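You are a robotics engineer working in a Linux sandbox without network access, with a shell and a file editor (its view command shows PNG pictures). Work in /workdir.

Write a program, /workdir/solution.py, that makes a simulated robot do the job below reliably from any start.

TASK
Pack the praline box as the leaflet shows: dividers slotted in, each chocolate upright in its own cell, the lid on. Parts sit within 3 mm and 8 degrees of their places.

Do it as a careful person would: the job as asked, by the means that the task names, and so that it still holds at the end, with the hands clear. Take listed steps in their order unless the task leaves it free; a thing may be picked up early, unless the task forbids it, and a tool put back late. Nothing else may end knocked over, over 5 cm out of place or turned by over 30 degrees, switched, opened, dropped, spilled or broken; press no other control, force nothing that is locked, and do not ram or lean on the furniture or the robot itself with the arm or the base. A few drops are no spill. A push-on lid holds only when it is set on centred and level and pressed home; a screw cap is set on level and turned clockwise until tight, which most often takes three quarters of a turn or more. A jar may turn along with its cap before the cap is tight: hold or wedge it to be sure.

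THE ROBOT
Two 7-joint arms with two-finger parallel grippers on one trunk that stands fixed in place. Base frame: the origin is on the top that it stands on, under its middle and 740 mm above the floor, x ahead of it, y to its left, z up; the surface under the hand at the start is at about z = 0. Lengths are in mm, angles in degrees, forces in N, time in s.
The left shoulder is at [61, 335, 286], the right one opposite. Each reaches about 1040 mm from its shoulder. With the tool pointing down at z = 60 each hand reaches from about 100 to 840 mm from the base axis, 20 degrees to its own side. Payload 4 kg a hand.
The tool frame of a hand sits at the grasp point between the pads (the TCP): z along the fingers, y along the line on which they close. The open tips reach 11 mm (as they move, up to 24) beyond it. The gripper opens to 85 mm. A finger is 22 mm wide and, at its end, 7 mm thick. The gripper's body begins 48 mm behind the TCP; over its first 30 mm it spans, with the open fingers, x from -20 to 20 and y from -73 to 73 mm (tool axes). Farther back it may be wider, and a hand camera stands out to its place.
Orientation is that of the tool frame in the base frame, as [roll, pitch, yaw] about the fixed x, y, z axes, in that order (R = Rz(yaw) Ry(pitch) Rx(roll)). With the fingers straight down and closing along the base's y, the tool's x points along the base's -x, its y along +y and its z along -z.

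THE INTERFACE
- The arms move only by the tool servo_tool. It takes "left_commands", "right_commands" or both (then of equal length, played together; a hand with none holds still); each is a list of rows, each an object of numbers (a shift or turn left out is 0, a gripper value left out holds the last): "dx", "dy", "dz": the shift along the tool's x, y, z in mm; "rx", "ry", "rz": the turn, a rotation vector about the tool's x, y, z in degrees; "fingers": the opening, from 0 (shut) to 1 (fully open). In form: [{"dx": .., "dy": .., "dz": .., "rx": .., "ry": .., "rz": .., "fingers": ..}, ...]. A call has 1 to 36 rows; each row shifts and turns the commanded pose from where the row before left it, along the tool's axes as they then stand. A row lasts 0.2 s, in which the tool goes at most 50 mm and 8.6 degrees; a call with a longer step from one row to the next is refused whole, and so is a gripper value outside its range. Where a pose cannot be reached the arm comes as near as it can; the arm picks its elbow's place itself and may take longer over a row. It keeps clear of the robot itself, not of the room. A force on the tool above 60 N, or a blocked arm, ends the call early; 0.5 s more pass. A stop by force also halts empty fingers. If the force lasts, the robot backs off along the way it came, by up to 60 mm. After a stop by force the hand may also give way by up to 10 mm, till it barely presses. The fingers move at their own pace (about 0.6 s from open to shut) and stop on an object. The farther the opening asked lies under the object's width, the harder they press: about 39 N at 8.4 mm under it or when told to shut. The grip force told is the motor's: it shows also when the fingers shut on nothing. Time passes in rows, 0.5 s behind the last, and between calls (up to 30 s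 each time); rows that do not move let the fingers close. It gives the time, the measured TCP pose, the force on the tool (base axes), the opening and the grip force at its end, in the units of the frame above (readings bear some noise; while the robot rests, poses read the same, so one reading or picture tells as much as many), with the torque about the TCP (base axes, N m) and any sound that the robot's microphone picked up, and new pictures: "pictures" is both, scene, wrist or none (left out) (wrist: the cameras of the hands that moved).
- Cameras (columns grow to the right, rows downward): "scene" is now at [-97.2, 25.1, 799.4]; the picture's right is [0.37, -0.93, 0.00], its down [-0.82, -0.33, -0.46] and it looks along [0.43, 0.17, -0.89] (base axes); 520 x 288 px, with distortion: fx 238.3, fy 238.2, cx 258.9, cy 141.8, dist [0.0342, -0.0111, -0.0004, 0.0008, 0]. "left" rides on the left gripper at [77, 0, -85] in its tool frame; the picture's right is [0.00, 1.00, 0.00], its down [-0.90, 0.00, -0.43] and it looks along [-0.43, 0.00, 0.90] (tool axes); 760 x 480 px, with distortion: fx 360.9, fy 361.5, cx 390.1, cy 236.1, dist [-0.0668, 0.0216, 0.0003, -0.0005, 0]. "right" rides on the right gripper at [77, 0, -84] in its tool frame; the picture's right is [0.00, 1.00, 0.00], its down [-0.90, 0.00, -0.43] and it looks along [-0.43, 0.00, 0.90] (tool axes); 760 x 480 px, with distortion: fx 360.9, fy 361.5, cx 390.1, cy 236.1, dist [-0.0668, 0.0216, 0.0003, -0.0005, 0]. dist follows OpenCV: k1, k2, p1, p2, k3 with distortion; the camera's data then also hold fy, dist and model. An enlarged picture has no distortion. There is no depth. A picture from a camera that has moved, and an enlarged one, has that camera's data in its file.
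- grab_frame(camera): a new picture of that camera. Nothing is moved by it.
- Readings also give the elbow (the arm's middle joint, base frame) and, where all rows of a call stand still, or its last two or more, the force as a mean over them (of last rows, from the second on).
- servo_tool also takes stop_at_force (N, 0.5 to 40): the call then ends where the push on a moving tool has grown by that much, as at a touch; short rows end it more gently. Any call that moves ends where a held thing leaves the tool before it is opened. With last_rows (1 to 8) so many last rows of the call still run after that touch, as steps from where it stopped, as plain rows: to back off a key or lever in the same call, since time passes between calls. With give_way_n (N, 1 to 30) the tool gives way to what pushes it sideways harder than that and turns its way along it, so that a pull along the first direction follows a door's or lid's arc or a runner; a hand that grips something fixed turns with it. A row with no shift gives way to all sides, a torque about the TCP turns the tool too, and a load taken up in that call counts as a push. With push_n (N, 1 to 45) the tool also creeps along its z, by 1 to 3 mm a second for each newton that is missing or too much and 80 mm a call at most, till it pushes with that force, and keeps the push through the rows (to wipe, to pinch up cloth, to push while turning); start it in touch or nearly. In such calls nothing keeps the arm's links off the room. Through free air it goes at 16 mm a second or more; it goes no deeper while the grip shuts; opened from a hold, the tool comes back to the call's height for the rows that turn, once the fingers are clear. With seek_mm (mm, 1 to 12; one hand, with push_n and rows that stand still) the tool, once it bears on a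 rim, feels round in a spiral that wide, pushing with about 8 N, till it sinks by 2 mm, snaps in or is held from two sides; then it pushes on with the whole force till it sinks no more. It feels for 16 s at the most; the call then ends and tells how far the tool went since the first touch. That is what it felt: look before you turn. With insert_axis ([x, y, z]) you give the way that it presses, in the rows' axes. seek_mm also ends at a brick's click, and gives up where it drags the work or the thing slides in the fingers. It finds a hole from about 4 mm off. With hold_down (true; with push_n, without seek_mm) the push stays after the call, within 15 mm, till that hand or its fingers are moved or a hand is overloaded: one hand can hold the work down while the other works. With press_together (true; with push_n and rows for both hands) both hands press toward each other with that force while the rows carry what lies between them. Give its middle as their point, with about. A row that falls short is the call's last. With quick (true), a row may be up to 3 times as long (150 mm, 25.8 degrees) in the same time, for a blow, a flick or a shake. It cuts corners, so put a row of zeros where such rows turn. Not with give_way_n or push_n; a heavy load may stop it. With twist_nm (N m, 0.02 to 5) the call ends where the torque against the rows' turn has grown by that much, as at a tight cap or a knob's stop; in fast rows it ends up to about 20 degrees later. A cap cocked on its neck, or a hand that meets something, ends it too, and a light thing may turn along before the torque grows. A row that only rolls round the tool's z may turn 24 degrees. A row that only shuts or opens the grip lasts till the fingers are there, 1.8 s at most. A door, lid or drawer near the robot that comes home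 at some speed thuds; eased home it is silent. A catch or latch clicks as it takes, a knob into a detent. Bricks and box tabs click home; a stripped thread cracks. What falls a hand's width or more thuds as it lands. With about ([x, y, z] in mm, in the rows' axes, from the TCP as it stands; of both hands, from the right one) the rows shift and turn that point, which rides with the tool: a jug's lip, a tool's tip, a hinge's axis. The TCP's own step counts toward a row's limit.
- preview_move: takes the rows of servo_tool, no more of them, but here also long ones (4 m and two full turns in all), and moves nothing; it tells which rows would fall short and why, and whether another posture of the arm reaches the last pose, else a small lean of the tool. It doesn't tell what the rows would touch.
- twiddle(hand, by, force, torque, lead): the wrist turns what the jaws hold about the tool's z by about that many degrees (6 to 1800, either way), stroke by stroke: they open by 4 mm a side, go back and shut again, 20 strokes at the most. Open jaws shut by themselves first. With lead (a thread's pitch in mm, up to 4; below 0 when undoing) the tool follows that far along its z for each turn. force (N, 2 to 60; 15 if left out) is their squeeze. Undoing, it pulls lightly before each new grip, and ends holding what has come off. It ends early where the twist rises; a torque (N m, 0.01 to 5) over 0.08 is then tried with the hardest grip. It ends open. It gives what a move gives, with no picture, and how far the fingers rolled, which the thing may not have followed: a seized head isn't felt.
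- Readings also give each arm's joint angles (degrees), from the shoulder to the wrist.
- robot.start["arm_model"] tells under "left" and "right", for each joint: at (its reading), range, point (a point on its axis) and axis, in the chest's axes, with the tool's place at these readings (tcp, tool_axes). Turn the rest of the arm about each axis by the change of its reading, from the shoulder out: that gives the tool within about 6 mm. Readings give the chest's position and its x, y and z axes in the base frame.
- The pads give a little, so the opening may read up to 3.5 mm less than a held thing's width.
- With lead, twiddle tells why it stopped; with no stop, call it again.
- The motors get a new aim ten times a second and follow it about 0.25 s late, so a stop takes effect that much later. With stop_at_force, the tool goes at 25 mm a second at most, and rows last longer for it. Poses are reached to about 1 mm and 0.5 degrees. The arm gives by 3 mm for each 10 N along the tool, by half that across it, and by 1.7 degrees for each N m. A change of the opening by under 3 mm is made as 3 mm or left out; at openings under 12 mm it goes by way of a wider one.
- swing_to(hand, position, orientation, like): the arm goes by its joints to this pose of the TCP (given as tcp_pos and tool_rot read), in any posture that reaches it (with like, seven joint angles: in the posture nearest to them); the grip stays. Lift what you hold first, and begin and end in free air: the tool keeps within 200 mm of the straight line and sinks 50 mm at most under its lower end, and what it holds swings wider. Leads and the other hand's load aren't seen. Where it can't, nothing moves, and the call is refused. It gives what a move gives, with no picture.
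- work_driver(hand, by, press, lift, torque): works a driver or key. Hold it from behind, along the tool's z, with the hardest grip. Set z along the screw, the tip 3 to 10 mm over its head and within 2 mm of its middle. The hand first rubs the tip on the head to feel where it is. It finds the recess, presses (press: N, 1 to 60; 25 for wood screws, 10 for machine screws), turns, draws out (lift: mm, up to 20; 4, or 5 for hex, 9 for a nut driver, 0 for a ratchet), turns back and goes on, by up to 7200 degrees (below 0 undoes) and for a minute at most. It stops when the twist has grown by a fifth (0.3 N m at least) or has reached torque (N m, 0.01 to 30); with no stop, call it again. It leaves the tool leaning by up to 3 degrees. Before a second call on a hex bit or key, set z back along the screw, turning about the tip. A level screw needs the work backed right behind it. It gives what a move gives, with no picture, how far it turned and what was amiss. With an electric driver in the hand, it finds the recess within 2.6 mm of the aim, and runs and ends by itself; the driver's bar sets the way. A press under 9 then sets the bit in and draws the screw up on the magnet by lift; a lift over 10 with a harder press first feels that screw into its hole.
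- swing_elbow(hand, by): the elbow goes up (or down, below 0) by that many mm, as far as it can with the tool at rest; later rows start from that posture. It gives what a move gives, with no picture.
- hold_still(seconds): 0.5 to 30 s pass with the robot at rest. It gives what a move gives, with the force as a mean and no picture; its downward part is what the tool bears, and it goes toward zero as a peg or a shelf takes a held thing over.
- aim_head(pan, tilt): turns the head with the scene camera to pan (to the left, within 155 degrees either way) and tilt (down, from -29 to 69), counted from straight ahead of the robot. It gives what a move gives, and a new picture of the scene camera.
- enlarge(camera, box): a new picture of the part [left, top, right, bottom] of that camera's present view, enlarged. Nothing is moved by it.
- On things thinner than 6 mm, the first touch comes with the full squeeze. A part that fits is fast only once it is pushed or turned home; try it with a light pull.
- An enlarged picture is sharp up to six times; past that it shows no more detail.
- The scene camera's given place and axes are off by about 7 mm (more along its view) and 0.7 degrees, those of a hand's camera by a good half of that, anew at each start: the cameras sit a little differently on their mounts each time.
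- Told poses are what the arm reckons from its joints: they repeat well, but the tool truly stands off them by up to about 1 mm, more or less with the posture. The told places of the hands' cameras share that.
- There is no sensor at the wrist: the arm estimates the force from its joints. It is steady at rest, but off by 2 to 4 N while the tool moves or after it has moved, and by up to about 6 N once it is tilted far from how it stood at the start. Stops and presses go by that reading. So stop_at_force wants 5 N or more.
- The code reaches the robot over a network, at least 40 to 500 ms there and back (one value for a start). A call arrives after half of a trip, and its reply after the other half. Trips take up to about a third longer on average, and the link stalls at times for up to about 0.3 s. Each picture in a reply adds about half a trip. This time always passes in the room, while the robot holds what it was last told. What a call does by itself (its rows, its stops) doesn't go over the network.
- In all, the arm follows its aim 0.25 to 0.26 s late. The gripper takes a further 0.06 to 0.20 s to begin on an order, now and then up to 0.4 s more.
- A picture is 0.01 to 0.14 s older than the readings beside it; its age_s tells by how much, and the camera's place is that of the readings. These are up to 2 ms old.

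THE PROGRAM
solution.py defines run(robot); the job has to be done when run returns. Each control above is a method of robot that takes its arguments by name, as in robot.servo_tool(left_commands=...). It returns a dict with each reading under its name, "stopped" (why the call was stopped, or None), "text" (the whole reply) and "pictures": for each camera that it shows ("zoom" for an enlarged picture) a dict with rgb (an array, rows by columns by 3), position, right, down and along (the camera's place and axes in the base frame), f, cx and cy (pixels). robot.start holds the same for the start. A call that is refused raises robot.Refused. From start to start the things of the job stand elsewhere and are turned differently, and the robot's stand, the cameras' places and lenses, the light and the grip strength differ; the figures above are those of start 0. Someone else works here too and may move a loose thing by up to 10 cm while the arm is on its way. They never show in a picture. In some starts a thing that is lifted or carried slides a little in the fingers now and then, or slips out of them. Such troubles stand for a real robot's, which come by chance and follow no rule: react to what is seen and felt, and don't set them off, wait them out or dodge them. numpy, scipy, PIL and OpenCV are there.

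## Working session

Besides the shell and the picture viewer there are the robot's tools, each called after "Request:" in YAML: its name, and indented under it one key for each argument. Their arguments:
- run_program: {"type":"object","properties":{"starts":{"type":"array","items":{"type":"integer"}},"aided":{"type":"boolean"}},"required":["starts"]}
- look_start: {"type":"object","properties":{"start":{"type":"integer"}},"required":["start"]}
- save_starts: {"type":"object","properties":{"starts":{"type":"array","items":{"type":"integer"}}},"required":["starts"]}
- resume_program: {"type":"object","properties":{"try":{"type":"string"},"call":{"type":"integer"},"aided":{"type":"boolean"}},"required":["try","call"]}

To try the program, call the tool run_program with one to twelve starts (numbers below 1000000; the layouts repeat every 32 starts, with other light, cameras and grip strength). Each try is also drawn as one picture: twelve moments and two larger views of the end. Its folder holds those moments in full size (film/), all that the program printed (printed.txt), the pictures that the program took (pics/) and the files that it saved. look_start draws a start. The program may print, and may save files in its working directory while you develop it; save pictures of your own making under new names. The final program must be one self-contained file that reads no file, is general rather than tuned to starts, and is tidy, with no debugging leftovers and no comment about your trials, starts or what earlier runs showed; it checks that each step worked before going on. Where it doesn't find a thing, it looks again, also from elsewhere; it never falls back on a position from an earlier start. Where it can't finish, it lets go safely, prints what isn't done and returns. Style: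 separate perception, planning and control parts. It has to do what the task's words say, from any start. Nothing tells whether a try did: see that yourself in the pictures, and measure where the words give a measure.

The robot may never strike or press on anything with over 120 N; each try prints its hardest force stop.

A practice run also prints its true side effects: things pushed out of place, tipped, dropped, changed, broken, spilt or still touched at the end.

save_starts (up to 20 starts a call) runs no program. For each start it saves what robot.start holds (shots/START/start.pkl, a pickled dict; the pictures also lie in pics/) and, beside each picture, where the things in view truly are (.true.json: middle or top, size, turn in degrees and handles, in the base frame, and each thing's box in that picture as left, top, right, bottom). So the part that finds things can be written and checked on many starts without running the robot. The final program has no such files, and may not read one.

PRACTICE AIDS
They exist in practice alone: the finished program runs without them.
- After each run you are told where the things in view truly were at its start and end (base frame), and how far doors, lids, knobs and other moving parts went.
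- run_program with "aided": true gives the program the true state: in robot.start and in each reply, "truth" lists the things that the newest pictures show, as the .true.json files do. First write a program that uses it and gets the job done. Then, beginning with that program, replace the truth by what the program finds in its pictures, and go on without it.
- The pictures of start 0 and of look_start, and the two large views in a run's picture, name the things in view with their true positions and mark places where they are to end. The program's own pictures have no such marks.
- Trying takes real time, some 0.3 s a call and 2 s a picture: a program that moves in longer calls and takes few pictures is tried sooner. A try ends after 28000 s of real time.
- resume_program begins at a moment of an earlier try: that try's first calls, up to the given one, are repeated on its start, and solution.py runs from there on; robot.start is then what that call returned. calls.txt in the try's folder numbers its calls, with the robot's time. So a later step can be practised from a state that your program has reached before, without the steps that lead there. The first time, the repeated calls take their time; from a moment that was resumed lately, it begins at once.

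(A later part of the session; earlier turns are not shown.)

```bash
cd /workdir && sed -n 1,330p src/f_pack.py
```

```text
class Packer:
    """Does the job step by step, with one hand over the table at a time."""

    def __init__(self, robot):
        DBG.begin(robot.start)  # DBG
        self.link = Link(robot)
        self.hands = {side: Hand(self.link, side, robot.start) for side in ("right", "left")}
        self.working = "right"
        self.calibrated = set()
        self.box = None
        self.sightings = Sightings()
        self.standing = []
        self.seated = []
        self.trail = []
        self.filled = set()
        self.lid_taken = False

    # Getting about

    def park(self, hand):
        hand.travel(parking_pose(hand.model), cruise=150)

    def use(self, side):
        """Give the table to one hand; the other keeps out of its way."""
        if self.working != side:
            self.park(self.hands[self.working])
        self.working = side
        return self.hands[side]

    def go(self, hand, pose, **options):
        if not hand.travel(pose, **options):
            raise Setback("the hand could not get there")

    def get_ready(self):
        """Bring both arms into the planned posture, learn their grips' strength and find the box."""
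        for hand in self.hands.values():
            hand.move(hand.aim.raised(max(0.0, 380 - hand.aim.origin[2])), opening=FULL_OPENING)
        waiting = list(self.hands.values())
        for _ in range(2):
            waiting = [hand for hand in waiting if not hand.swing(parking_pose(hand.model))]
        for hand in waiting:
            self.park(hand)
        for hand in self.hands.values():
            hand.gauge_grip()
        DBG.say("squeeze", *[hand.full_squeeze for hand in self.hands.values()])  # DBG
        self.find_box_anew()

    # Looking for things

    def set_box(self, box):
        if self.box is not None:
            box = Frame.flat(*box.origin, self.box.yaw + wrap(box.yaw - self.box.yaw, 180))
        else:
            for hand in self.hands.values():
                hand.model.keep_out = leaflet_keep_out(box)
        self.box = box

    def take_stock(self, view):
        box = find_box(view, 3 if self.box is None else 4)
        if box is not None and (self.box is None or box.gap(self.box)[0] > 8):
            self.set_box(box)
        self.sightings.update(view, self.box)

    def search(self, enough):
        """Look over the table, from high up and then from closer, till enough is known."""
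        sides = sorted(self.hands, key=lambda side: side != self.working)
        for low in (False, True):
            for side in sides:
                for pose in lookouts(self.hands[side].model, low):
                    hand = self.use(side)
                    if hand.travel(pose, cruise=150, opening=FULL_OPENING):
                        self.take_stock(hand.look())
                    if enough():
                        return True
            sides.reverse()
        return False

    def calibrate(self, side):
        hand = self.use(side)
        for _ in range(3):
            views = []
            for pose in calibration_poses(hand.model, self.box):
                if hand.model.strain(pose) < 1 and hand.travel(pose, cruise=100, opening=FULL_OPENING):
                    views.append(hand.look())
            box = next(filter(None, map(find_box, reversed(views))), None)
            if box is None:
                self.find_box_anew()
                continue
            mount, box, support = calibrate_mount(views, box)
            self.set_box(box)
            DBG.say("calib", side, len(views), mount, fr(box), support)  # DBG
            if support > 0.6 and len(views) >= 4:
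                hand.mount = mount
                self.calibrated.add(side)
                return
        raise Setback("the camera could not be set by the box")

    def find_box_anew(self):
        old = self.box
        if not self.search(lambda: self.box is not old):
            raise Setback("the box is not to be seen")

    def overview(self, hand, place):
        """Take stock of what lies round a place from high over it."""
        point = place.origin * [1, 1, 0]
        azimuth = bearing(point - hand.model.shoulder)
        pose = easiest_view(hand.model, point, 360, [azimuth + yaw for yaw in (0, 45, -45, 90, -90)])
        if hand.travel(pose, cruise=150, opening=FULL_OPENING if hand.hold is None else None):
            self.take_stock(hand.look())

    def locate(self, kind):
        if not self.sightings.of(kind) and not self.search(lambda: self.sightings.of(kind)):
            raise Missing("it is not to be seen")
        return self.sightings.of(kind)

    def track_box(self, view, both_ways=True):
        """Take the box's place from this picture; true if it shows the box about where it was."""
        box, better, worse = fit_box(view, self.box)
        DBG.say("  box", fr(self.box.inverse() @ box), better, worse, DBG.true("praline box", box))  # DBG
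        if (worse if both_ways else better) < 0.5:
            return False
        self.set_box(box)
        return True

    def over_box(self, hand, place, cruise=80.0, both_ways=True):
        """Go to a tool pose given in the box's frame, following the box if it has moved; gives the view from there."""
        for _ in range(4):
            expected = self.box
            self.go(hand, self.box @ place, cruise=cruise)
            view = hand.look()
            if not self.track_box(view, both_ways):
                self.overview(hand, self.box)
            elif self.box.gap(expected)[0] < 5:
                return view
        raise Setback("the box is not where it was")

    def face_box(self, hand, pose):
        """Measure the box with the hand turned as in this pose of the box's frame."""
        middle = np.array([0, 0, RIM_Z])
        poses = [viewing_pose(middle, distance, pose.yaw, lean) for distance in (190, 230) for lean in (pose.lean, 0, 12)]
        return self.over_box(hand, min(poses, key=lambda view: max(hand.model.strain(self.box @ view), 0.5)))

    def side_costs(self):
        return {side: 0.0 if side == self.working else 0.12 for side in self.hands}

    @property
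    def models(self):
        return {side: hand.model for side, hand in self.hands.items()}

    def obstacles(self, besides):
        """What stands in the fingers' way, but for the part at this frame."""
        loose = [(kind, frame) for kind, frame, _ in self.sightings.parts
                 if kind not in STRIP_LENGTH and frame.gap(besides)[0] > 16]
        return Obstacles(self.box, loose + self.fixed_strips())

    def fixed_strips(self):
        """Kind and frame of the strips in the board's grooves and in the box's slots."""
        return self.standing + [(kind, self.box @ seat) for kind, seat in self.seated]

    def plan(self, kind, parts, grips, goals):
        def hindrance(part, pose):
            return min(self.obstacles(part).cost(pose, JAWS[kind]), 3.0) if kind in PROFILES else 0.0

        transfer = plan_transfer(self.models, self.side_costs(), parts, grips, goals, self.box, hindrance)
        if transfer is None:
            raise Setback("no arm reaches it")
        return transfer

    def ready(self, side):
        if side not in self.calibrated:
            self.calibrate(side)
        return self.use(side)

    def look_round(self, point, eyes):
        """Views of a point from these offsets, as far as the better placed hand gets there."""
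        def easiest(hand, eye):
            return min(((cost + hand.model.strain(pose) + 0.001 * hand.aim.gap(pose)[1], pose)
                        for pose, cost in views_of(point, eye)), key=lambda option: option[0])

        hand = self.ready(min(self.hands, key=lambda side: 6 * self.side_costs()[side]
                              + sum(min(easiest(self.hands[side], eye)[0], 2.0) for eye in eyes)))
        views = []
        for eye in eyes:
            pose = easiest(hand, eye)[1]
            if hand.model.strain(pose) < 1 and hand.travel(pose, opening=FULL_OPENING):
                views.append(hand.look())
        return views

    def choose(self, options):
        """Of tool poses in the box's frame with their costs, the easiest, and the hand for it."""
        cost, side, pose = min(((cost + 3 * side_cost + effort(self.hands[side].model, self.box @ pose), side, pose)
                                for side, side_cost in self.side_costs().items() for pose, cost in options),
                               key=lambda option: option[0])
        if not np.isfinite(cost):
            raise Setback("no arm reaches it")
        return self.ready(side), pose

    def approach(self, kind, grips, goals):
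        """Bring a hand over a part of this kind and see it from there; gives the hand and the transfer."""
        for _ in range(4):
            transfer = self.plan(kind, turns(self.locate(kind), 30 if kind in PROFILES else 180), grips, goals)
            if transfer.side not in self.calibrated:
                self.calibrate(transfer.side)
                continue
            hand = self.use(transfer.side)
            DBG.say("plan", kind, transfer.side, transfer.cost, transfer.grip.tips, transfer.part.yaw, transfer.grip.lean, transfer.goal.yaw)  # DBG
            if kind != "lid" or np.linalg.norm(self.box.into(transfer.part.origin)) > 190:
                self.face_box(hand, transfer.goal @ transfer.grip)
            self.go(hand, (transfer.part @ transfer.grip).raised(55), opening=FULL_OPENING)
            view = hand.look()
            part = refit(view, transfer.part, kind)
            self.sightings.forget(transfer.part)
            if kind in STRIP_LENGTH:
                others = [(name, refit(view, frame, name)) for name in STRIP_LENGTH for frame in self.sightings.of(name)]
                self.standing = [(name, frame) for name, frame in others if frame is not None]
                DBG.say("  standing", len(others), *[fr(frame) for _, frame in self.standing])  # DBG
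            if part is not None:
                DBG.say("  part", fr(part), DBG.true(kind, part))  # DBG
                transfer.part = part
                return hand, transfer
            DBG.say("  NOT THERE", fr(transfer.part), DBG.true(kind, transfer.part))  # DBG
            self.overview(hand, transfer.part)
        raise Missing("it is never where it was seen")

    def reach_down(self, hand, pose, opening, slack, ease):
        """Bring the open fingers down to this pose; from a touch within the slack they ease off a little."""
        way = way_out(pose)
        if not hand.follow([pose.shifted(45 * way), pose.shifted(25 * way)], step=10, opening=opening):
            raise Setback("the hand could not get down to it")
        if hand.feel(pose, 8.0, step=4.0):
            DBG.say("  touch", fr(pose.inverse() @ hand.pose), hand.read("ft_force"))  # DBG
            if hand.pose.gap(pose)[0] > slack:
                hand.model.missed.append(pose)
                raise Hindered(pose.tips)
            hand.move(hand.pose.shifted(ease * way))

    def close_on(self, hand, kind, transfer):
        wide, least = JAWS[kind]
        self.reach_down(hand, transfer.part @ transfer.grip, wide, 4.0, 0.7)
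        tight = hand.opening_for(PRALINE_WIDTH, PRALINE_SQUEEZE) if kind in PROFILES else 0
        hand.grip(transfer.part, tight, least, load_spheres(kind))
        DBG.say("  grip", hand.width, hand.read("grasp_force"), fr(transfer.part.inverse() @ hand.pose), hand.read("ft_force"))  # DBG
        return hand, transfer.goal

    def take(self, kind, grips, goals):
        """Close a hand on a part of this kind, in a way that suits one of the goals; gives the hand and that goal."""
        hand, transfer = self.approach(kind, grips, goals)
        return self.close_on(hand, kind, transfer)

    def put_back(self, hand):
        """Set the held part down where it was taken, or else on what lies under it."""
        if hand.travel(hand.source.raised(20), cruise=100):
            hand.feel(hand.source.raised(-2))
        else:
            hand.feel(hand.aim.raised(-hand.aim.tips[2]))

    # The dividers

    def see_held_strip(self, hand, view, kind, with_ends):
        strip = fit_held_strip(view, hand.part, kind)
        if strip is not None and with_ends:
            strip = fit_held_ends(view, strip, kind)
        if strip is not None:
            DBG.say("  held", fr(hand.part.inverse() @ strip), 0, hand.width, DBG.true(kind, strip))  # DBG
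            hand.hold = view.tool.inverse() @ strip

    def slide_strip(self, slide):
        DBG.say("plan slide", slide.side, slide.cost, fr(slide.pose), slide.shift)  # DBG
        hand = self.ready(slide.side)
        self.go(hand, slide.pose.raised(45), cruise=110, opening=0.0)
        hand.move(slide.pose.raised(18), step=9)
        if hand.feel(slide.pose.raised(-7), 6.0):
            DBG.say("  touch", hand.pose.origin - slide.pose.origin, hand.read("ft_force"))  # DBG
            hand.move(hand.pose.raised(-1.5))
            DBG.say("  press", hand.pose.origin - slide.pose.origin, hand.read("ft_force"))  # DBG
            hand.feel(hand.aim.shifted(slide.shift), 15.0, step=4.0)
            DBG.say("  slid", hand.pose.origin - slide.pose.origin, hand.read("ft_force"))  # DBG
        hand.rise(hand.aim.tips[2] + 25, step=8)
        self.trail.append(hand.aim.tips)

    def take_stray(self, kind, strip, slots):
        """Pick up a strip that has got out of place, by its faces if it stands on edge."""
        obstacles = self.obstacles(strip)
        slide = plan_slide(self.models, self.side_costs(), strip, kind, obstacles)
        if slide is not None:
            self.slide_strip(slide)
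            raise Setback("it lay hemmed in and had to be slid clear")
        transfer = plan_transfer(self.models, self.side_costs(), turns([strip]), strip_grips(kind), slots, self.box,
                                 lambda part, pose: obstacles.cost(pose, JAWS[kind]))
        if transfer is None:
            return self.hand_over(kind, strip, slots, obstacles)
        DBG.say("plan stray", transfer.side, transfer.cost, transfer.grip.tips, transfer.grip.lean)  # DBG
        hand, pose = self.ready(transfer.side), transfer.part @ transfer.grip
        self.go(hand, pose.shifted(55 * way_out(pose)), cruise=110)
        return self.close_on(hand, kind, transfer)

    def hand_over(self, kind, strip, slots, obstacles):
        """Lift a flat strip by its edges with one hand, and take it from there by its faces with the other."""
        plan = plan_handover(self.models, strip, kind, slots, self.box, obstacles)
        if plan is None:
            raise Setback("it lies where the fingers cannot take it")
        give, take = plan.give, plan.take
        DBG.say("plan handover", give.side, give.cost, give.grip.tips, take.cost, take.grip.tips, take.grip.lean, fr(plan.meeting))  # DBG
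        taker, giver = self.ready(take.side), self.ready(give.side)
        pose = (give.part @ give.grip).nudged([0, 0, 4, 0, 0, 0])
        self.go(giver, pose.shifted(55 * way_out(pose)), cruise=110)
        self.reach_down(giver, pose, EDGE_JAWS[0], 7.0, -0.3)
        giver.grip(give.part, giver.opening_for(STRIP_HEIGHT, EDGE_SQUEEZE), EDGE_JAWS[1], load_spheres(kind))
        DBG.say("  edge grip", giver.width, giver.read("grasp_force"), fr(give.part.inverse() @ Frame(giver.pose.tips)), giver.read("ft_force"))  # DBG
        giver.rise(giver.aim.tips[2] + 25, step=6)
        self.trail[-1:-1] = [plan.meeting.origin, (plan.meeting.origin + give.part.origin) / 2]
        self.go(giver, giver.carrying(plan.meeting), cruise=130)
        pose = giver.part @ take.grip
        self.go(taker, pose.nudged([0, 0, -60, 0, 0, 0]), cruise=200, opening=FULL_OPENING)
        strip = fit_held_strip(taker.look(), giver.part, kind) or giver.part
        DBG.say("  meeting", fr(giver.part.inverse() @ strip), DBG.true(kind, strip), fr(strip.nudged([0, 0, 9, 0, 0, 0])))  # DBG
        pose = strip @ take.grip
        taker.move(pose.nudged([0, 0, -25, 0, 0, 0]), step=8, opening=JAWS[kind][0])
        if taker.feel(pose, 8.0, step=4.0):
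            raise Setback("the fingers met something")
        taker.grip(strip, 0, JAWS[kind][1], load_spheres(kind))
        DBG.say("  taken", taker.width, taker.read("ft_force"), giver.read("ft_force"))  # DBG
        taker.source = taker.carrying(self.box @ take.goal.raised(RIM_Z - FLOOR_Z))
        giver.release(EDGE_JAWS[0])
        giver.back_off(60)
        return self.use(take.side), take.goal

    def take_strip(self, kind, slots):
        """Take a strip that has gone astray along the trail, or else one from the board."""
        while self.trail:
```

```bash
cd /workdir && sed -n 330,600p src/f_pack.py
```

```text
        while self.trail:
            place = self.trail[-1] * [1, 1, 0] + 25 * UP
            known = [strip for name, strip in self.fixed_strips() if name == kind]
            known += ribbons(self.locate("lid")[0]) if kind == "long" else []
            strips = find_strips_anyhow(self.look_round(place, eyes_all_round()), place, kind, known)
            strays = [strip for strip in strips if not in_groove(strip)]
            DBG.say("strays", place, *map(fr, strips), *[DBG.true(kind, strip) for strip in strays])  # DBG
            if strays:
                self.sightings.forget(strays[0], 20)
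                return self.take_stray(kind, strays[0], slots)
            self.trail.pop()
        try:
            return self.take(kind, strip_grips(kind), slots)
        except Missing:
            self.trail = [self.box.origin] + [strip.origin for strip in self.sightings.of(kind)]
            raise

    def is_seated(self, kind, seat):
        middle = (self.box @ seat).out(STRIP_HEIGHT * UP)
        views = self.look_round(middle, [(self.box @ seat).axes @ [0, side * 105, 185] for side in (1, -1)])
        for view in views:
            self.track_box(view)
        DBG.say("END", kind, DBG.true(kind, self.box @ seat), DBG.true("praline box", self.box))  # DBG
        return strip_lift(views, self.box @ seat, kind) < 2.8

    def place_strip(self, kind, sign):
        """Put a strip into its slots; after a setback the trail tells where it may have got to."""
        seat = slot_frame(kind, sign)
        if not (self.trail and self.is_seated(kind, seat)):
            hand, slot = self.take_strip(kind, turns([seat]))
            self.trail = [hand.source.tips, self.box.origin]
            try:
                self.insert_strip(hand, kind, slot)
            except Slipped:
                self.trail.append(hand.aim.tips)
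                raise
            if not self.is_seated(kind, seat):
                raise Setback("it does not sit in its slots")
        self.seated.append((kind, seat))
        self.trail = []

    def insert_strip(self, hand, kind, slot):
        hand.move(hand.aim.raised(14), step=7)
        if abs(hand.part.axes[2, 2]) < 0.99:
            hand.rise(130)
        inward = -np.sign(slot.axes[:, 1] @ slot.origin)

        def tool(*place):
            return hand.carrying(self.box @ slot @ strip_over(kind, *place))
  # DBG
        def report(tag):  # DBG
            e = (self.box @ slot).inverse() @ hand.part  # DBG
            a = np.radians(e.yaw) * 72  # DBG
            DBG.say(f"  {tag} along {e.origin[0]:.2f} lat {e.origin[1] + a:.2f} {e.origin[1] - a:.2f} z {e.origin[2] + FLOOR_Z:.1f} pitch {e.lean:.2f}", hand.read("ft_force"))  # DBG

        view = self.over_box(hand, hand.carrying(slot @ strip_over(kind, -12, 10 * inward, 64)), 85, False)
        self.see_held_strip(hand, view, kind, True)
        hand.move(tool(-3, 0, 54, 4), step=8)
        hand.follow([tool(-3, 0, 45, 4), tool(0.9, 0, 45, 4), tool(0.7, 0, 44.8, 2), tool(0.5, 0, 44.5, 0)], step=3)
        view = hand.look()
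        self.track_box(view, False)
        self.see_held_strip(hand, view, kind, False)
        report("in")  # DBG
        for near, far in ((0, 0), (1, 1), (-1, -1), (1, -1), (-1, 1), (2, 2), (-2, -2)):
            def shifted(height):
                change = [0, (near + far) / 2, 0, 0, 0, np.degrees((near - far) / STRIP_LENGTH[kind])]
                return hand.carrying(self.box @ slot.nudged(change).raised(height - FLOOR_Z))

            hand.move(shifted(min(hand.part.origin[2] + 3, 43)), step=3)
            hand.feel(shifted(FLOOR_Z - 1.5), 6.0)
            report("down")  # DBG
            if hand.part.origin[2] < FLOOR_Z + 2:
                break
        hand.release(14)
        hand.rise(75)

    # The pralines

    def see_cell(self, cell):
        """How far the cell's praline stands off the cell's middle, in the box's frame."""
        kind, middle = CELLS[cell], cell_frame(cell)
        for eye in ([0, 0, 200], [0, 0, 165]):
            hand, pose = self.choose(views_of(middle.origin, np.array(eye, float)))
            view = self.over_box(hand, pose)
            praline, support = fit_praline(view, self.box @ middle, kind, 9.0)
            offset = self.box.into(praline.origin) - middle.origin
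            DBG.say("CELL", kind, cell, offset[:2], support, praline_kind(view, praline), hand.side, pose.yaw, pose.lean, DBG.cell(kind, cell))  # DBG
            if praline_kind(view, praline) == kind or support > 0.7:
                return offset
        if is_bare(view, self.box @ middle):
            self.filled.discard(cell)
        raise Setback("it does not stand in its cell")

    def fill_cell(self, cell):
        if cell not in self.filled:
            self.place_praline(cell)
        return self.see_cell(cell)

    def place_praline(self, cell):
        hand, goal = self.take(CELLS[cell], praline_grips(), cell_goals(cell))
        self.over_box(hand, hand.carrying(goal.raised(42)), 72, False)
        DBG.say("  over", hand.width, hand.read("grasp_force"), fr(hand.part), DBG.true(CELLS[cell], hand.part))  # DBG
        pose = hand.carrying(self.box @ goal)
        hand.feel(pose.raised(LINER_Z + 0.9 + corner_drop(pose.lean) - pose.tips[2]), 6.0, step=3.0)
        DBG.say("  down", fr((self.box @ goal).inverse() @ hand.part), hand.width, hand.read("ft_force"))  # DBG
        hand.release(hand.width + 4.5)
        self.filled.add(cell)
        hand.rise(62, step=8)

    def pinch(self, cell, yaw, shift):
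        """Slide a praline along one diagonal of its cell by closing the fingers lightly on its cap."""
        hand, pose = self.choose([(pose.shifted(shift), cost) for pose, cost in pinches(cell, yaw)])
        self.face_box(hand, pose)
        hand.fingers(30)
        self.over_box(hand, pose.raised(28), 70, False)
        hand.move((self.box @ pose).raised(10), step=9)
        hand.feel(self.box @ pose, 6.0)
        hand.fingers(14)
        DBG.say("  pinch", hand.side, shift[:2], fr(self.box.inverse() @ hand.pose), hand.width, hand.read("grasp_force"), hand.read("ft_force"))  # DBG
        hand.fingers(28)
        hand.rise(62, step=8)

    def centre_praline(self, cell):
        """Pinch a praline toward the middle of its cell, aiming off by what the last pinch left."""
        offset, shifts = self.fill_cell(cell), {}
        for limit in (1.5, 1.7, 1.9, 2.1, 2.3):
            if np.linalg.norm(offset) < limit:
                return
            for yaw in DIAGONALS:
                way = about_z(yaw)[:, 1]
                if abs(offset @ way) > 0.9:
                    shifts[yaw] = np.clip(shifts[yaw] - 0.8 * offset @ way, -2, 2) if yaw in shifts else 0.0
                    self.pinch(cell, yaw, shifts[yaw] * way)
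            offset = self.see_cell(cell)
        if np.linalg.norm(offset) > 2.7:
            raise Setback("it stays off the middle of its cell")

    # The lid

    def see_held_lid(self, hand):
        """Measure the lid in the fingers; gives the view of what lies beside it."""
        view = hand.look()
        lid, support = fit_held_lid(view, hand.part)
        DBG.say("  held", fr(hand.part.inverse() @ lid), support, fr(lid), DBG.true("lid", lid))  # DBG
        if support < 0.3:
            raise Setback("it is not in the fingers as it was taken")
        hand.hold = view.tool.inverse() @ lid
        view.hide(lid_corners(lid))
        return view

    def lid_is_on(self):
        seat = self.box @ Frame([0, 0, LID_SEAT_Z])
        for view in self.look_round(seat.out(LID_HEIGHT * UP), [190 * UP]):
            lid, support = fit_loose_lid(view, seat)
            error = seat.inverse() @ lid
            DBG.say("END lid", fr(error), support, DBG.true("lid", self.box), DBG.true("praline box", self.box))  # DBG
            if support > 0.55 and np.linalg.norm(error.origin) < 4.5 and lid.gap(seat)[1] < 2.5:
                return True
        return False

    def move_lid_from(self, place):
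        """Set the lid back a little if it has got too near to a place where the fingers have to go."""
        for lid in self.sightings.of("lid")[:1]:
            shift = lid_shift(lid, place)
            if shift is not None:
                DBG.say("plan lid shift", shift)  # DBG
                hand, _ = self.take("lid", lid_grips(), turns([self.box.inverse() @ lid.shifted(shift)]))
                goal = hand.aim.shifted(shift)
                hand.follow([hand.aim.raised(6), goal.raised(6)], step=4)
                hand.feel(goal.raised(-2))
                self.sightings.parts.append(("lid", hand.part, 0.0))
                hand.release(JAWS["lid"][0])
                hand.rise(100)

    def put_on_lid(self):
        if self.lid_taken and self.lid_is_on():
            return
        hand, seat = self.take("lid", lid_grips(), turns([Frame([0, 0, LID_SEAT_Z])]))
        self.lid_taken = True

        def tool(aside, back, height):
            return hand.carrying(self.box @ seat.nudged([aside, -back, height - LID_SEAT_Z, 0, 0, 0]))

        for aside in (35, -35):
            self.go(hand, tool(aside, 15, RIM_Z + 16), cruise=100 if aside > 0 else 0)
            self.track_box(self.see_held_lid(hand), False)
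        hand.move(tool(0, 0, RIM_Z + 10), step=15)
        self.see_held_lid(hand)
        hand.feel(tool(0, 0, LID_SEAT_Z - 2), 8.0)
        DBG.say("  down", fr(self.box.inverse() @ hand.part), hand.read("ft_force"))  # DBG
        self.see_held_lid(hand)
        if hand.part.origin[2] > RIM_Z - 6:
            raise Setback("it rests on the rim")
        hand.release(36)
        hand.rise(120)
        if not self.lid_is_on():
            raise Setback("it does not sit on the box")

    # The job

    def let_go(self):
        """Set down what the hands hold, and draw them back."""
        for hand in sorted(self.hands.values(), key=lambda hand: hand.side == self.working):
            with suppress(Setback):
                if hand.side != self.working and hand.aim.gap(parking_pose(hand.model))[0] > 20:
                    hand.back_off(60)
                    self.park(hand)
                if hand.hold is not None:
                    self.put_back(hand)
            if hand.side == self.working:
                hand.release(max(hand.width + 5, 14))
                hand.rise(100)

    def recover(self, trouble):
        """Free the hands, see how things lie now, and make room where that was lacking."""
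        self.let_go()
        hand = self.hands[self.working]
        self.overview(hand, hand.aim)
        DBG.dump()  # DBG
        if isinstance(trouble, Hindered):
            self.move_lid_from(trouble.place)

    def attempt(self, name, step, *arguments):
        """Do a step, with fresh tries after setbacks; true if it worked."""
        for _ in range(8):
            try:
                step(*arguments)
                return True
            except TROUBLES as trouble:
                print(f"{name}: {trouble}")
                DBG.say("SETBACK", name, trouble)  # DBG
                with suppress(*TROUBLES):
                    self.recover(trouble)
        return False

    def pack(self):
        """Do the job as far as it goes; gives what is not done."""
        if not self.attempt("box", self.get_ready):
            return ["the dividers", "the pralines", "the lid"]
        for kind in STRIP_LENGTH:
            if not all(self.attempt(f"{kind} divider", self.place_strip, kind, sign) for sign in (1, -1)):
                return [f"{4 - len(self.seated)} of the dividers", "the pralines", "the lid"]
        placed = [cell for cell, kind in CELLS.items() if self.attempt(f"{kind} praline", self.fill_cell, cell)]
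        centred = [cell for cell in placed if self.attempt(f"{CELLS[cell]} praline", self.centre_praline, cell)]
        if len(centred) < len(CELLS):
            return [f"a {kind} praline" for cell, kind in CELLS.items() if cell not in centred] + ["the lid"]
        return [] if self.attempt("lid", self.put_on_lid) else ["the lid"]


def run(robot):
    packer = Packer(robot)
    undone = packer.pack()
    with suppress(Setback):
        packer.park(packer.hands[packer.working])
    print("Not done: " + ", ".join(undone) + "." if undone else "The box is packed.")
```

```bash
cd /workdir && cat src/b4_sight.py src/b5_stray.py src/b2_box.py
```

```text
def refit(view, guess, kind):
    """A part that stands about where it is guessed, measured from close by; or None."""
    if kind in STRIP_LENGTH:
        return fit_standing_strip(view, guess, kind)
    if kind == "lid":
        lid, support = fit_loose_lid(view, guess)
        return lid if support > 0.6 else None
    praline, support = fit_praline(view, guess, kind, 12.0)
    return praline if support > 0.5 and praline_kind(view, praline) == kind else None


class Sightings:
    """The loose parts as last seen: kind, frame and how steeply the camera looked at them."""

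    def __init__(self):
        self.parts = []

    def of(self, kind):
        return [frame for name, frame, _ in self.parts if name == kind]

    def forget(self, frame, within=14):
        self.parts = [part for part in self.parts if np.linalg.norm(part[1].origin - frame.origin) > within]

    def update(self, view, box):
        def steepness(frame):
            sight = view.camera.origin - frame.origin
            return sight[2] / np.linalg.norm(sight)

        def in_plain_view(kind, frame):
            reach = 20 if kind in PROFILES else 85
            points = frame.out([[reach * x, (reach if kind == "lid" else 20) * y, 18] for x in (-1, 0, 1) for y in (-1, 1)])
            return steepness(frame) > 0.85 and view.sample(view.project(points)[None])[1].all()

        lid = find_lid(view)
        seen = [(kind, frame) for kind, frame, _ in find_strips(view) + find_pralines(view)]
        seen = [(kind, frame) for kind, frame in seen if steepness(frame) > 0.7 and on_table(frame)
                and not any(covers(square, frame) for square in (box, lid) if square is not None)]
        seen += [("lid", lid)] if lid is not None else []
        kept = [part for part in self.parts if not in_plain_view(*part[:2])]
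        for kind, frame in seen:
            same = [part for part in kept if part[0] == kind and np.linalg.norm(part[1].origin - frame.origin) < 18]
            if all(steepness(frame) > steep - 0.05 for _, _, steep in same):
                kept = [part for part in kept if part not in same] + [(kind, frame, steepness(frame))]
        self.parts = kept


def on_table(frame):
    return -20 < frame.origin[0] < 580 and abs(frame.origin[1]) < 830


def covers(square, frame):
    """Whether a frame lies within the box or the lid."""
    return bool(np.all(np.abs(square.into(frame.origin)[:2]) < LID_HALF + 3))


def strip_half(kind):
    return np.array([STRIP_LENGTH[kind], STRIP_THICKNESS, STRIP_HEIGHT]) / 2


def corners(half):
    return half * np.array(list(product((1, -1), repeat=3)))


class Silhouette:
    """Where a picture has the colour of one kind of strip; the known strips are left out of it."""

    def __init__(self, view, kind, known=()):
        self.mask = colour_classes(cv2.GaussianBlur(view.rgb, (0, 0), 0.7))["gold" if kind == "long" else "brown"]
        self.view = copy.copy(view)
        self.view.free = view.free.copy()
        for strip in known:
            self.view.hide(strip.out(corners(strip_half(kind) + 1) + STRIP_HEIGHT / 2 * UP))
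        self.view.rgb = np.dstack([100 * self.mask, 100 * cv2.dilate(self.mask.astype(np.uint8), disc(3)),
                                   np.zeros_like(self.mask)]).astype(np.float32)

    def votes(self, points):
        """For an array of points: 1 where they have the colour, -1 where not, 0 where they are out of sight."""
        colours, seen = self.view.sample(self.view.project(points))
        return np.where(colours[..., 1] > 50, 1, -1) * seen

    def overlap(self, middle, half):
        """Pixels of a bar about this frame that have the colour, less those that do not."""
        outline = self.view.project(middle.out(corners(half)))
        covered = np.zeros_like(self.view.free)
        cv2.fillConvexPoly(covered, cv2.convexHull(np.round(outline * 8).astype(np.int32)), 1, shift=3)
        inside = self.mask[(covered & self.view.free) > 0]
        return 2 * int(inside.sum()) - inside.size

    def match(self, middle, half, reach):
        """The outline of a bar about this frame, matched to the border of the colour."""
        camera, lines = middle.into(self.view.camera.origin), []
        for along, first, second in ((0, 1, 2), (1, 2, 0), (2, 0, 1)):
            for signs in product((1, -1), repeat=2):
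                normals = np.eye(3)[[first, second]] * np.array(signs)[:, None]
                if np.sum(normals @ camera > half[[first, second]]) == 1:
                    centre, span = normals.sum(axis=0) * half, 0.85 * np.eye(3)[along] * half
                    lines.append((centre - span, centre + span, normals.sum(axis=0)))
        return self.border(middle, lines, reach)

    def border(self, frame, lines, reach):
        return EdgeMatch(self.view, frame, Edges.along(lines, 3.0), reach, np.array([-1.0, 0, 0]))


def strip_lift(views, seat, kind):
    """How far the higher half of a strip stands over its seat, from pictures on both its sides; inf if not there."""
    lifts = {1: [], -1: []}
    for view in views:
        silhouette, side = Silhouette(view, kind), np.sign(seat.into(view.camera.origin)[1]) * np.eye(3)[1]
        for end, (outward, height) in product(lifts, ((side, 0.0), (-side, STRIP_HEIGHT))):
            edge = outward * STRIP_THICKNESS / 2 + height * UP
            match = silhouette.border(seat, [(edge + [12 * end, 0, 0], edge + [60 * end, 0, 0], outward)], 7)
            here, higher = match.misfit(seat), match.misfit(seat.raised(1))
            lifts[end].append(np.median(here / (here - higher)) if match.found.mean() > 0.3 else np.inf)
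    DBG.say("   lifts", np.array(lifts[1]), np.array(lifts[-1]))  # DBG
    return max(np.median(values) for values in lifts.values()) if views else np.inf


def likeliest_bar(points, length, random):
    """The middle and direction of a bar of this length that takes in most points, and which points these are."""
    def members(centre, way):
        along = (points - centre) @ way
        near = np.sum((points - centre) ** 2, axis=1) - along ** 2 < 10 ** 2
        return near & (np.abs(along - np.median(along[near])) < length / 2 + 12), along

    def worth(bar):
        inside, along = members(*bar)
        return np.minimum(np.bincount(((along[inside] - along[inside].min()) // 6).astype(int)), 25).sum()

    pairs = [(start, end - start) for start, end in points[random.integers(len(points), size=(400, 2))]]
    bars = [(start, span / np.linalg.norm(span)) for start, span in pairs if 40 < np.linalg.norm(span) < length]
    if not bars:
        return None
    centre, way = max(bars, key=worth)
    for _ in range(2):
        inside, _ = members(centre, way)
        centre = points[inside].mean(axis=0)
        way = np.linalg.svd(points[inside] - centre, full_matrices=False)[2][0]
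    inside, along = members(centre, way)
    return centre + way * np.mean(np.percentile(along[inside], [1, 99])), way, inside


def fit_bar(silhouettes, centre, way, kind):
    """The frame about a strip's middle that suits the pictures best, with its overlap and its support."""
    def fit(roll, sunk):
        def overlap(frame):
            return sum(silhouette.overlap(frame, half) for silhouette in silhouettes)

        def matches(frame, reach):
            return [silhouette.match(frame, half, reach) for silhouette in silhouettes]

        half = strip_half(kind) - sunk / 2 * UP
        freedoms = UNROLLED if sunk else FREE
        middle = fit_frame(level.nudged([0, 0, 0, roll, 0, 0]), matches, (14, 8, 4), freedoms)[0]
        middle = max((middle.nudged([along, 0, 0, 0, 0, 0]) for along in range(-36, 37, 3)), key=overlap)
        middle = fit_frame(middle, matches, (4, 2.5), freedoms)[0]
        support = np.median([match.support(middle, 1.5) for match in matches(middle, 2.5)])
        return middle.nudged([0, 0, -sunk / 2, 0, 0, 0]), overlap(middle), support

    level = Frame(centre, about_z(bearing(way)) @ about_y(-np.degrees(np.arcsin(way[2]))))
    fits = [fit(roll, 0.0) for roll in (0, 45, 90, 135)] + [fit(0, BOARD_Z - GROOVE_Z)]
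    return max(fits, key=lambda result: result[1])


def notch_side(silhouettes, middle, kind):
    """1 or -1 as the notches open toward the frame's z or away from it; 0 if the pictures do not show it."""
    pitch = PITCH[1] if kind == "long" else PITCH[0]
    points = middle.out([[(end * pitch / 2 + x, 0, side * z) for end in (1, -1) for x in np.arange(-4, 4.1, 0.5)
                          for z in (4, 5.5, 7)] for side in (1, -1)])
    gaps = 0
    for silhouette in silhouettes:
        sight = middle.into(silhouette.view.camera.origin)
        if abs(sight[1]) > 0.6 * np.linalg.norm(sight):
            colours, seen = silhouette.view.sample(silhouette.view.project(points))
            gaps += np.diff(np.sum((colours[..., 0] < 50) * seen, axis=1))[0]
    return -np.sign(gaps) if abs(gaps) > 12 else 0


def squared_up(middle):
    """The frame of a strip that nearly lies flat or stands on edge, rolled to do so exactly."""
    roll = wrap(np.degrees(np.arctan2(middle.axes[2, 1], middle.axes[2, 2])), 90)
    return middle.nudged([0, 0, 0, -roll, 0, 0]) if abs(roll) < 14 else middle


def ribbons(lid):
    """The lid's ribbons as the flat strips that they look like."""
    return [(lid @ Frame.flat(0, 0, LID_HEIGHT - 1, yaw)).nudged([0, STRIP_HEIGHT / 2, 0, 90, 0, 0]) for yaw in (0, 90)]


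def near_strip(strip, kind, points, margin):
    return np.all(np.abs(strip.into(points) - STRIP_HEIGHT / 2 * UP) < strip_half(kind) + margin, axis=-1)


def find_strips_anyhow(views, place, kind, known=()):
    """The strips of a kind round a place besides the known ones, however they lie, from pictures on all sides."""
    silhouettes = [Silhouette(view, kind, known) for view in views]
    x, y, z = np.meshgrid(np.arange(-150, 151, 2.0), np.arange(-150, 151, 2.0), np.arange(1, 100, 2.0), indexing="ij")
    points = np.stack([x + place[0], y + place[1], z], -1).reshape(len(x), -1, 3)
    votes = np.array([silhouette.votes(points) for silhouette in silhouettes])
    points = points[(np.sum(votes > 0, axis=0) >= 3) & (votes.sum(axis=0) >= 2)]
    for strip in known:
        points = points[~near_strip(strip, kind, points, 3.0)]
    random, fits = np.random.default_rng(0), []
    for _ in range(5):
        bar = likeliest_bar(points, STRIP_LENGTH[kind], random) if len(points) > 150 else None
        if bar is None:
            break
        middle, overlap, support = fit_bar(silhouettes, *bar[:2], kind)
        top = notch_side(silhouettes, middle, kind) * (1 if kind == "long" else -1)
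        turned = (middle.axes[2, 2] if abs(middle.axes[2, 2]) > 0.9 or not top else top) < 0
        strip = squared_up(middle.nudged([0, 0, 0, 180 * turned, 0, 0])).nudged([0, 0, -STRIP_HEIGHT / 2, 0, 0, 0])
        DBG.say("   bar", len(points), bar[2].sum(), fr(middle), overlap, support, top)  # DBG
        points = points[~bar[2] & ~near_strip(strip, kind, points, 5.0)]
        if support > 0.45:
            fits.append((overlap, strip))
    strips = list(known)
    for _, strip in sorted(fits, key=lambda fit: -fit[0]):
        probes = strip.out([[along, 0, STRIP_HEIGHT / 2] for along in (-25, 25)])
        if not any(near_strip(other, kind, probes, 3.0).all() for other in strips):
            strips.append(strip)
    return strips[len(known):]


def in_groove(strip):
    return abs(strip.origin[2] - GROOVE_Z) < 2.5 and strip.axes[2, 2] > np.cos(np.radians(3))
def leaves_teal(before, after):
    return colour_classes(before)["teal"] & (after[..., 0] * before[..., 1] > 1.25 * before[..., 0] * after[..., 1])


def wall_lines(view, box, axis, sign):
    """The edges of a wall's top that stand free against their background from this camera."""
    normal, span = sign * np.eye(3)[axis], np.eye(3)[1 - axis] * (BOX_HALF[1 - axis] - 7)
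    camera = box.into(view.camera.origin) @ normal
    return [(normal * place + RIM_Z * UP - span, normal * place + RIM_Z * UP + span, way * normal)
            for place, way in ((BOX_HALF[axis], 1), (BOX_HALF[axis] - WALL, -1)) if (place - camera) * way > 0]


def match_walls(view, box, reach, walls):
    edges = Edges.along([line for wall in walls for line in wall_lines(view, box, *wall)], 4.0)
    return EdgeMatch(view, box, edges, reach, REDDER, leaves_teal, bias=0.2)


def match_rim(view, box, reach):
    return [match_walls(view, box, reach, [(axis, 1), (axis, -1)]) for axis in (0, 1)]


def fit_box(view, guess, reaches=(14, 6, 2.5), freedoms=LEVEL, stiffness=0.3):
    """The box near a guess, and the support for the better and for the worse of its two pairs of walls."""
    box, _ = fit_frame(guess, lambda frame, reach: match_rim(view, frame, reach), reaches, freedoms, stiffness)
    tolerance = max(1.2, 0.7 * view.focal[0] / (view.camera.origin[2] - RIM_Z))
    return (box, *sorted((match.support(box, tolerance) for match in match_rim(view, box, 2 * tolerance)), reverse=True))


def calibrate_mount(views, box):
    """How the camera sits off its told place, from several views of the box; also the box and the least support."""
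    state = np.zeros(9)
    prior = np.array([1 / 6, 1 / 6, 1 / 10, 1, 1, 1, 0.01, 0.01, 0.01])

    def apply(values):
        for view in views:
            view.camera = view.told.nudged(values[:6])
        return box.nudged(np.eye(6)[list(LEVEL)].T @ values[6:])

    for reach in (28, 14, 6, 2.5):
        matches = [match for view in views for match in match_rim(view, apply(state), reach)]

        def misfit(values):
            frame = apply(values)
            return np.concatenate([match.misfit(frame) for match in matches] + [prior * values])

        state = least_squares(misfit, state, loss="soft_l1", f_scale=0.4, max_nfev=40).x
    fitted = apply(state)
    return state[:6], fitted, np.mean([match.support(fitted, 1.6) for match in matches])
```

```bash
cd /workdir && cat src/b3_parts.py
```

```text
def disc(diameter):
    size = 2 * int(diameter / 2) + 1
    return cv2.getStructuringElement(cv2.MORPH_ELLIPSE, (size, size))


def patches(mask, points):
    """For each connected patch of a chart's mask: its pixels, its least rectangle as a frame, and its sides."""
    count, labels, stats, _ = cv2.connectedComponentsWithStats(mask.astype(np.uint8))
    for label in range(1, count):
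        if stats[label, cv2.CC_STAT_AREA] < 40:
            continue
        inside = labels == label
        (x, y), (length, width), yaw = cv2.minAreaRect(points[inside][:, :2].astype(np.float32))
        if width > length:
            length, width, yaw = width, length, yaw + 90
        yield inside, Frame.flat(x, y, 0.0, wrap(yaw, 180)), length, width


def standing_out(colours, step):
    """Where a chart differs from its wider surroundings."""
    background = cv2.medianBlur(np.clip(colours, 0, 255).astype(np.uint8), 2 * int(30 / step) + 1)
    ratio = np.log((colours + 8) / (background + 8.0))
    return (np.ptp(ratio, axis=2) > 0.3) | (ratio.mean(axis=2) < -0.36)


def dark_lines(colours, step):
    """Where a chart has thin lines darker than both their sides."""
    grey = cv2.GaussianBlur(colours.mean(axis=2), (0, 0), 0.4 / step)
    return grey < 0.87 * cv2.morphologyEx(grey, cv2.MORPH_CLOSE, disc(4.5 / step))


def teal_squares(view, height, thinnest=0.0):
    """Rough frames of teal things as large as the box, each with the teal share of its middle."""
    step = 1.5
    points, colours, seen = view.table_chart(height, step)
    teal = colour_classes(colours)["teal"] & seen
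    solid = cv2.morphologyEx(teal.astype(np.uint8), cv2.MORPH_OPEN, disc(thinnest / step))
    for _, frame, length, width in patches(cv2.morphologyEx(solid, cv2.MORPH_CLOSE, disc(23 / step)), points):
        if 125 < width and length < 205:
            middle = np.abs(frame.into(points)[..., :2]).max(axis=2) < 55
            yield frame, teal[middle].mean()


def find_box(view, walls=4):
    """The open box, if the picture shows so many of its walls."""
    def support(box):
        return sorted(match_walls(view, box, 2.5, [(axis, sign)]).support(box)
                      for axis in (0, 1) for sign in (1, -1))[4 - walls]

    fits = [fit_box(view, frame.nudged([0, 0, 0, 0, 0, quarter]), (20, 8, 4, 2.5), LEVEL_AT_ANY_HEIGHT, 0.02)[0]
            for frame, teal in teal_squares(view, RIM_Z - 8) if teal < 0.25 for quarter in (0, 90)]
    box = max(fits, key=support, default=None)
    if box is not None and support(box) > 0.5 and abs(box.origin[2]) < 30:
        return Frame.flat(*box.origin[:2], 0.0, wrap(box.yaw, 180))
    return None


def lid_edges(view, lid):
    """The lid's outline, and the borders of the ribbons where the bow does not hide them."""
    camera, lines = lid.into(view.camera.origin), []
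    for axis in (0, 1):
        for sign in (1, -1):
            normal, tangent = sign * np.eye(3)[axis], np.eye(3)[1 - axis]
            height = 0.0 if camera @ normal > LID_HALF[axis] else LID_HEIGHT
            for side in (tangent, -tangent):
                edge = normal * LID_HALF[axis] + height * UP
                lines.append((edge + 14 * side, edge + (LID_HALF[1 - axis] - 5) * side, normal))
                border = normal * RIBBON_WIDTH / 2 + LID_HEIGHT * UP
                lines.append((border + (38, 18)[axis] * side, border + (LID_HALF[1 - axis] - 4) * side, -normal))
    return Edges.along(lines, 4.0)


def match_lid(view, lid, reach):
    return EdgeMatch(view, lid, lid_edges(view, lid), reach, REDDER, leaves_teal, bias=0.2)


def fit_lid(view, guess, reaches=(14, 6, 2.5), freedoms=LEVEL):
    return fit_frame(guess, lambda lid, reach: [match_lid(view, lid, reach)], reaches, freedoms)


def fit_loose_lid(view, guess, reaches=(24, 10, 4, 2.5)):
    """The lid at any height, and level unless the picture shows a clear tilt."""
    level, support = fit_lid(view, guess, reaches, LEVEL_AT_ANY_HEIGHT)
    tilted, tilted_support = fit_lid(view, level, (6, 4, 2.5), FREE)
    return (tilted, tilted_support) if level.gap(tilted)[1] > 2.5 and tilted_support > support else (level, support)


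def fit_held_lid(view, guess):
    """The lid in the fingers, where it may have slid down or tilted."""
    guesses = [guess.raised(-slide) for slide in np.arange(-4, 17, 1.5)]
    guesses.sort(key=lambda lid: -match_lid(view, lid, 4).support(lid, 3.0))
    return max((fit_loose_lid(view, lid, (6, 4, 2.5)) for lid in guesses[:3]), key=lambda fit: fit[1])


def lid_corners(lid):
    return lid.out([[*((LID_HALF + 1) * (x, y)), z] for x in (-1, 1) for y in (-1, 1) for z in (0, LID_HEIGHT)])


def find_lid(view):
    """The lid with its open side down."""
    fits = [fit_loose_lid(view, frame.nudged([0, 0, BOARD_Z, 0, 0, quarter]))
            for frame, teal in teal_squares(view, BOARD_Z + LID_HEIGHT - 4, 20.0) if teal > 0.4 for quarter in (0, 90)]
    lid, support = max(fits, key=lambda fit: fit[1], default=(None, 0))
    return lid if support > 0.55 and -20 < lid.origin[2] < RIM_Z + 20 else None


def leaves_warm(before, after):
    return before[..., 0] > 1.25 * before[..., 2] + 6


def strip_edges(view, strip, kind, sunk):
    """A strip's sides and its two ends; its lowest millimetres may be sunk out of sight."""
    camera = strip.into(view.camera.origin)
    half = np.array([STRIP_LENGTH[kind], STRIP_THICKNESS]) / 2
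    lines = []
    for axis, span in ((1, half[0] - 3), (0, 0.3)):
        for sign in (1, -1):
            normal, tangent = sign * np.eye(3)[axis], np.eye(3)[1 - axis]
            middle = normal * half[axis] + (sunk if camera @ normal > half[axis] else STRIP_HEIGHT) * UP
            lines.append((middle - span * tangent, middle + span * tangent, normal))
    return Edges.along(lines[:2], 3.0), Edges.along(lines[2:3], 0.3), Edges.along(lines[3:], 0.3)


def end_shifts(view, strip, ends, reach, mix, plausible):
    """How far along its length each end of a strip lies from the model's, where the picture shows it."""
    shifts = []
    for edges in ends:
        match = EdgeMatch(view, strip, edges, reach, mix, plausible)
        here, ahead = match.misfit(strip), match.misfit(strip.nudged([1, 0, 0, 0, 0, 0]))
        shifts.append(float(np.median(here / (here - ahead))) if match.found.mean() > 0.7 else None)
    return shifts


def fit_standing_strip(view, guess, kind):
    """A strip in its groove, found by its colour; or None."""
    def edges(strip):
        return strip_edges(view, strip, kind, BOARD_Z - GROOVE_Z)

    def sides(strip, reach):
        return [EdgeMatch(view, strip, edges(strip)[0], reach, BLUE_OVER_RED, leaves_warm)]

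    strip, _ = fit_frame(guess, sides, (20, 6, 4), (1, 5))
    shifts = [shift for shift in end_shifts(view, strip, edges(strip)[1:], 32, BLUE_OVER_RED, leaves_warm)
              if shift is not None]
    if not shifts or np.ptp(shifts) > 5:
        return None
    strip = strip.nudged([np.mean(shifts), 0, 0, 0, 0, 0])
    return strip if sides(strip, 4)[0].support(strip, 2.0) > 0.6 else None


def fit_held_strip(view, guess, kind):
    """A strip in the fingers, seen edge on and fitted sideways only; or None."""
    def sides(strip, reach):
        return [EdgeMatch(view, strip, strip_edges(view, strip, kind, 0.0)[0], reach, BLUE + BLUE_OVER_RED, leaves_warm)]

    strip, support = fit_frame(guess, sides, (8, 3, 2.5), (1, 5))
    return strip if support > 0.35 else None


def fit_held_ends(view, strip, kind):
    """The held strip, moved along itself as its nearer end shows, and lowered if both ends show that it has slid."""
    camera = strip.into(view.camera.origin)
    slopes = (np.array([0.5, -0.5]) * STRIP_LENGTH[kind] - camera[0]) / (camera[2] - STRIP_HEIGHT)
    shifts = end_shifts(view, strip, strip_edges(view, strip, kind, 0.0)[1:], 24, BLUE + BLUE_OVER_RED, leaves_warm)
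    (near_slope, near), (far_slope, far) = sorted(zip(slopes, shifts), key=lambda end: abs(end[0]))
    DBG.say("   ends", near, far)  # DBG
    if near is None:
        return strip
    lift = 0.0 if far is None else (far - near) / (far_slope - near_slope)
    lift = lift if lift < -1.5 else 0.0
    return strip.nudged([near - lift * near_slope, 0, lift, 0, 0, 0])


def find_strips(view):
    """Kind, rough frame and apparent width of each strip that lies whole in the picture."""
    step = 1.0
    points, colours, seen = view.table_chart(BOARD_Z + 6, step)
    classes = colour_classes(colours)
    marked = (standing_out(colours, step) | classes["gold"]) & seen & ~classes["teal"]
    cut_off = cv2.dilate((~seen).astype(np.uint8), disc(5)) > 0
    found = []
    for inside, frame, length, width in patches(cv2.morphologyEx(marked.astype(np.uint8), cv2.MORPH_CLOSE, disc(9)), points):
        red, green, blue = colours[inside].T
        warm = red - blue > 0.15 * red + 3
        kind = "long" if np.sum((green - blue)[warm]) > 0.5 * np.sum((red - blue)[warm]) else "short"
        vivid = classes["gold" if kind == "long" else "brown"][inside].sum() > 0.25 * warm.sum()
        if (warm.sum() * step ** 2 > 200 and -6 < length - STRIP_LENGTH[kind] < 18 and width < (28 if vivid else 10)
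                and not cut_off[inside].any()):
            found.append((kind, frame.raised(GROOVE_Z), width))
    return found


def praline_edges(view, praline, kind):
    sight = np.array([0, 0, 11.0]) - praline.into(view.camera.origin)
    sight /= np.linalg.norm(sight)
    first = np.cross(sight, np.eye(3)[np.argmin(np.abs(sight))])
    first /= np.linalg.norm(first)
    angles = np.radians(np.arange(0, 360, 7.5))[:, None]
    outward = np.cos(angles) * first + np.sin(angles) * np.cross(sight, first)
    level = np.linalg.norm(outward[:, :2], axis=1, keepdims=True) + 1e-9
    profile = np.array(PROFILES[kind])
    radius, height = profile[np.argmax(level * profile[:, 0] + outward[:, 2:] * profile[:, 1], axis=1)].T
    return Edges(np.c_[outward[:, :2] / level * radius[:, None], height], np.cross(sight, outward), outward)


def snap_praline(view, guess, kind, radius):
    """The place near the guess where the picture darkens most across the whole outline."""
    edges = praline_edges(view, guess, kind)
    pixels = view.project(guess.out(edges.points))
    normals = view.project(guess.out(edges.points + 0.5 * edges.outward)) - pixels
    normals /= np.linalg.norm(normals, axis=1, keepdims=True)
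    steps = np.linspace(-radius, radius, 33)
    shifts = np.array([(x, y, 0.0) for x in steps for y in steps])
    middle = guess.out(11 * UP)
    moved = pixels + (view.project(middle + shifts) - view.project(middle))[:, None]
    (inner, seen), (outer, _) = view.sample(moved - 0.8 * normals), view.sample(moved + 1.6 * normals)
    contrast = np.clip(np.log((outer[..., 2] + 8) / (inner[..., 2] + 8)), 0, 0.3) * seen
    return guess.shifted(shifts[np.argmax(contrast.sum(axis=1))])


def fit_praline(view, guess, kind, radius=8.0):
    def match(praline, reach):
        return [EdgeMatch(view, praline, praline_edges(view, praline, kind), reach, BLUE)]

    return fit_frame(snap_praline(view, guess, kind, radius), match, (2.5, 2.0), (0, 1))


def praline_kind(view, praline):
    """What the colours in the middle of a praline say that it is."""
    points, colours, seen = view.chart(praline.raised(19), 24, 24, 0.5)
    radius = np.linalg.norm(points - praline.raised(19).origin, axis=2)
    inside, around = radius < 11, (radius > 20) & (radius < 24)
    if seen[inside].mean() < 0.9:
        return None
    classes = colour_classes(colours)
    share = {name: mask[inside].mean() for name, mask in classes.items()}
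    if classes["teal"][around].mean() > 0.35:
        return None
    for kind, colour in (("cherry", "red"), ("pistachio", "green"), ("foil", "gold")):
        if share[colour] > 0.3:
            return kind
    if 0.04 < share["nut"] < 0.45 and share["cream"] < 0.3:
        return "hazelnut"
    stripes = dark_lines(colours, 0.5)[radius < 7].mean()
    return "white" if share["cream"] > 0.35 and stripes > 0.08 else None


def is_bare(view, cell):
    """Whether the plain floor shows in the middle of a cell."""
    _, colours, seen = view.chart(cell, 11, 11, 0.5)
    grey = cv2.GaussianBlur(colours.mean(axis=2), (0, 0), 1.0)
    return bool(seen.all() and np.abs(cv2.Laplacian(grey, cv2.CV_32F, ksize=5)).max() < 4 * grey.mean())


def find_pralines(view, height=TRAY_Z):
    """Kind, frame and support of each praline in the picture, taken to stand at this height."""
    step = 1.0
    points, colours, seen = view.table_chart(height + 15, step)
    marked = (standing_out(colours, step) | dark_lines(colours, step)) & seen
    marked = cv2.morphologyEx(marked.astype(np.uint8), cv2.MORPH_CLOSE, disc(11))
    ring = disc(57).astype(np.float32) - np.pad(disc(45), 6)
    score = (cv2.filter2D(marked.astype(np.float32), -1, disc(27) / disc(27).sum())
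             - cv2.filter2D(marked.astype(np.float32), -1, ring / ring.sum()))
    found = []
    for _ in range(24):
        peak = np.unravel_index(np.argmax(score), score.shape)
        if score[peak] < 0.3:
            break
        cv2.circle(score, (int(peak[1]), int(peak[0])), int(26 / step), 0, -1)
        praline = snap_praline(view, Frame([*points[peak][:2], height]), "cherry", 5.0)
        kind = praline_kind(view, praline)
        if kind:
            praline, support = fit_praline(view, praline, kind, 3.0)
            if support > 0.45:
                found.append((kind, praline, support))
    return found
```

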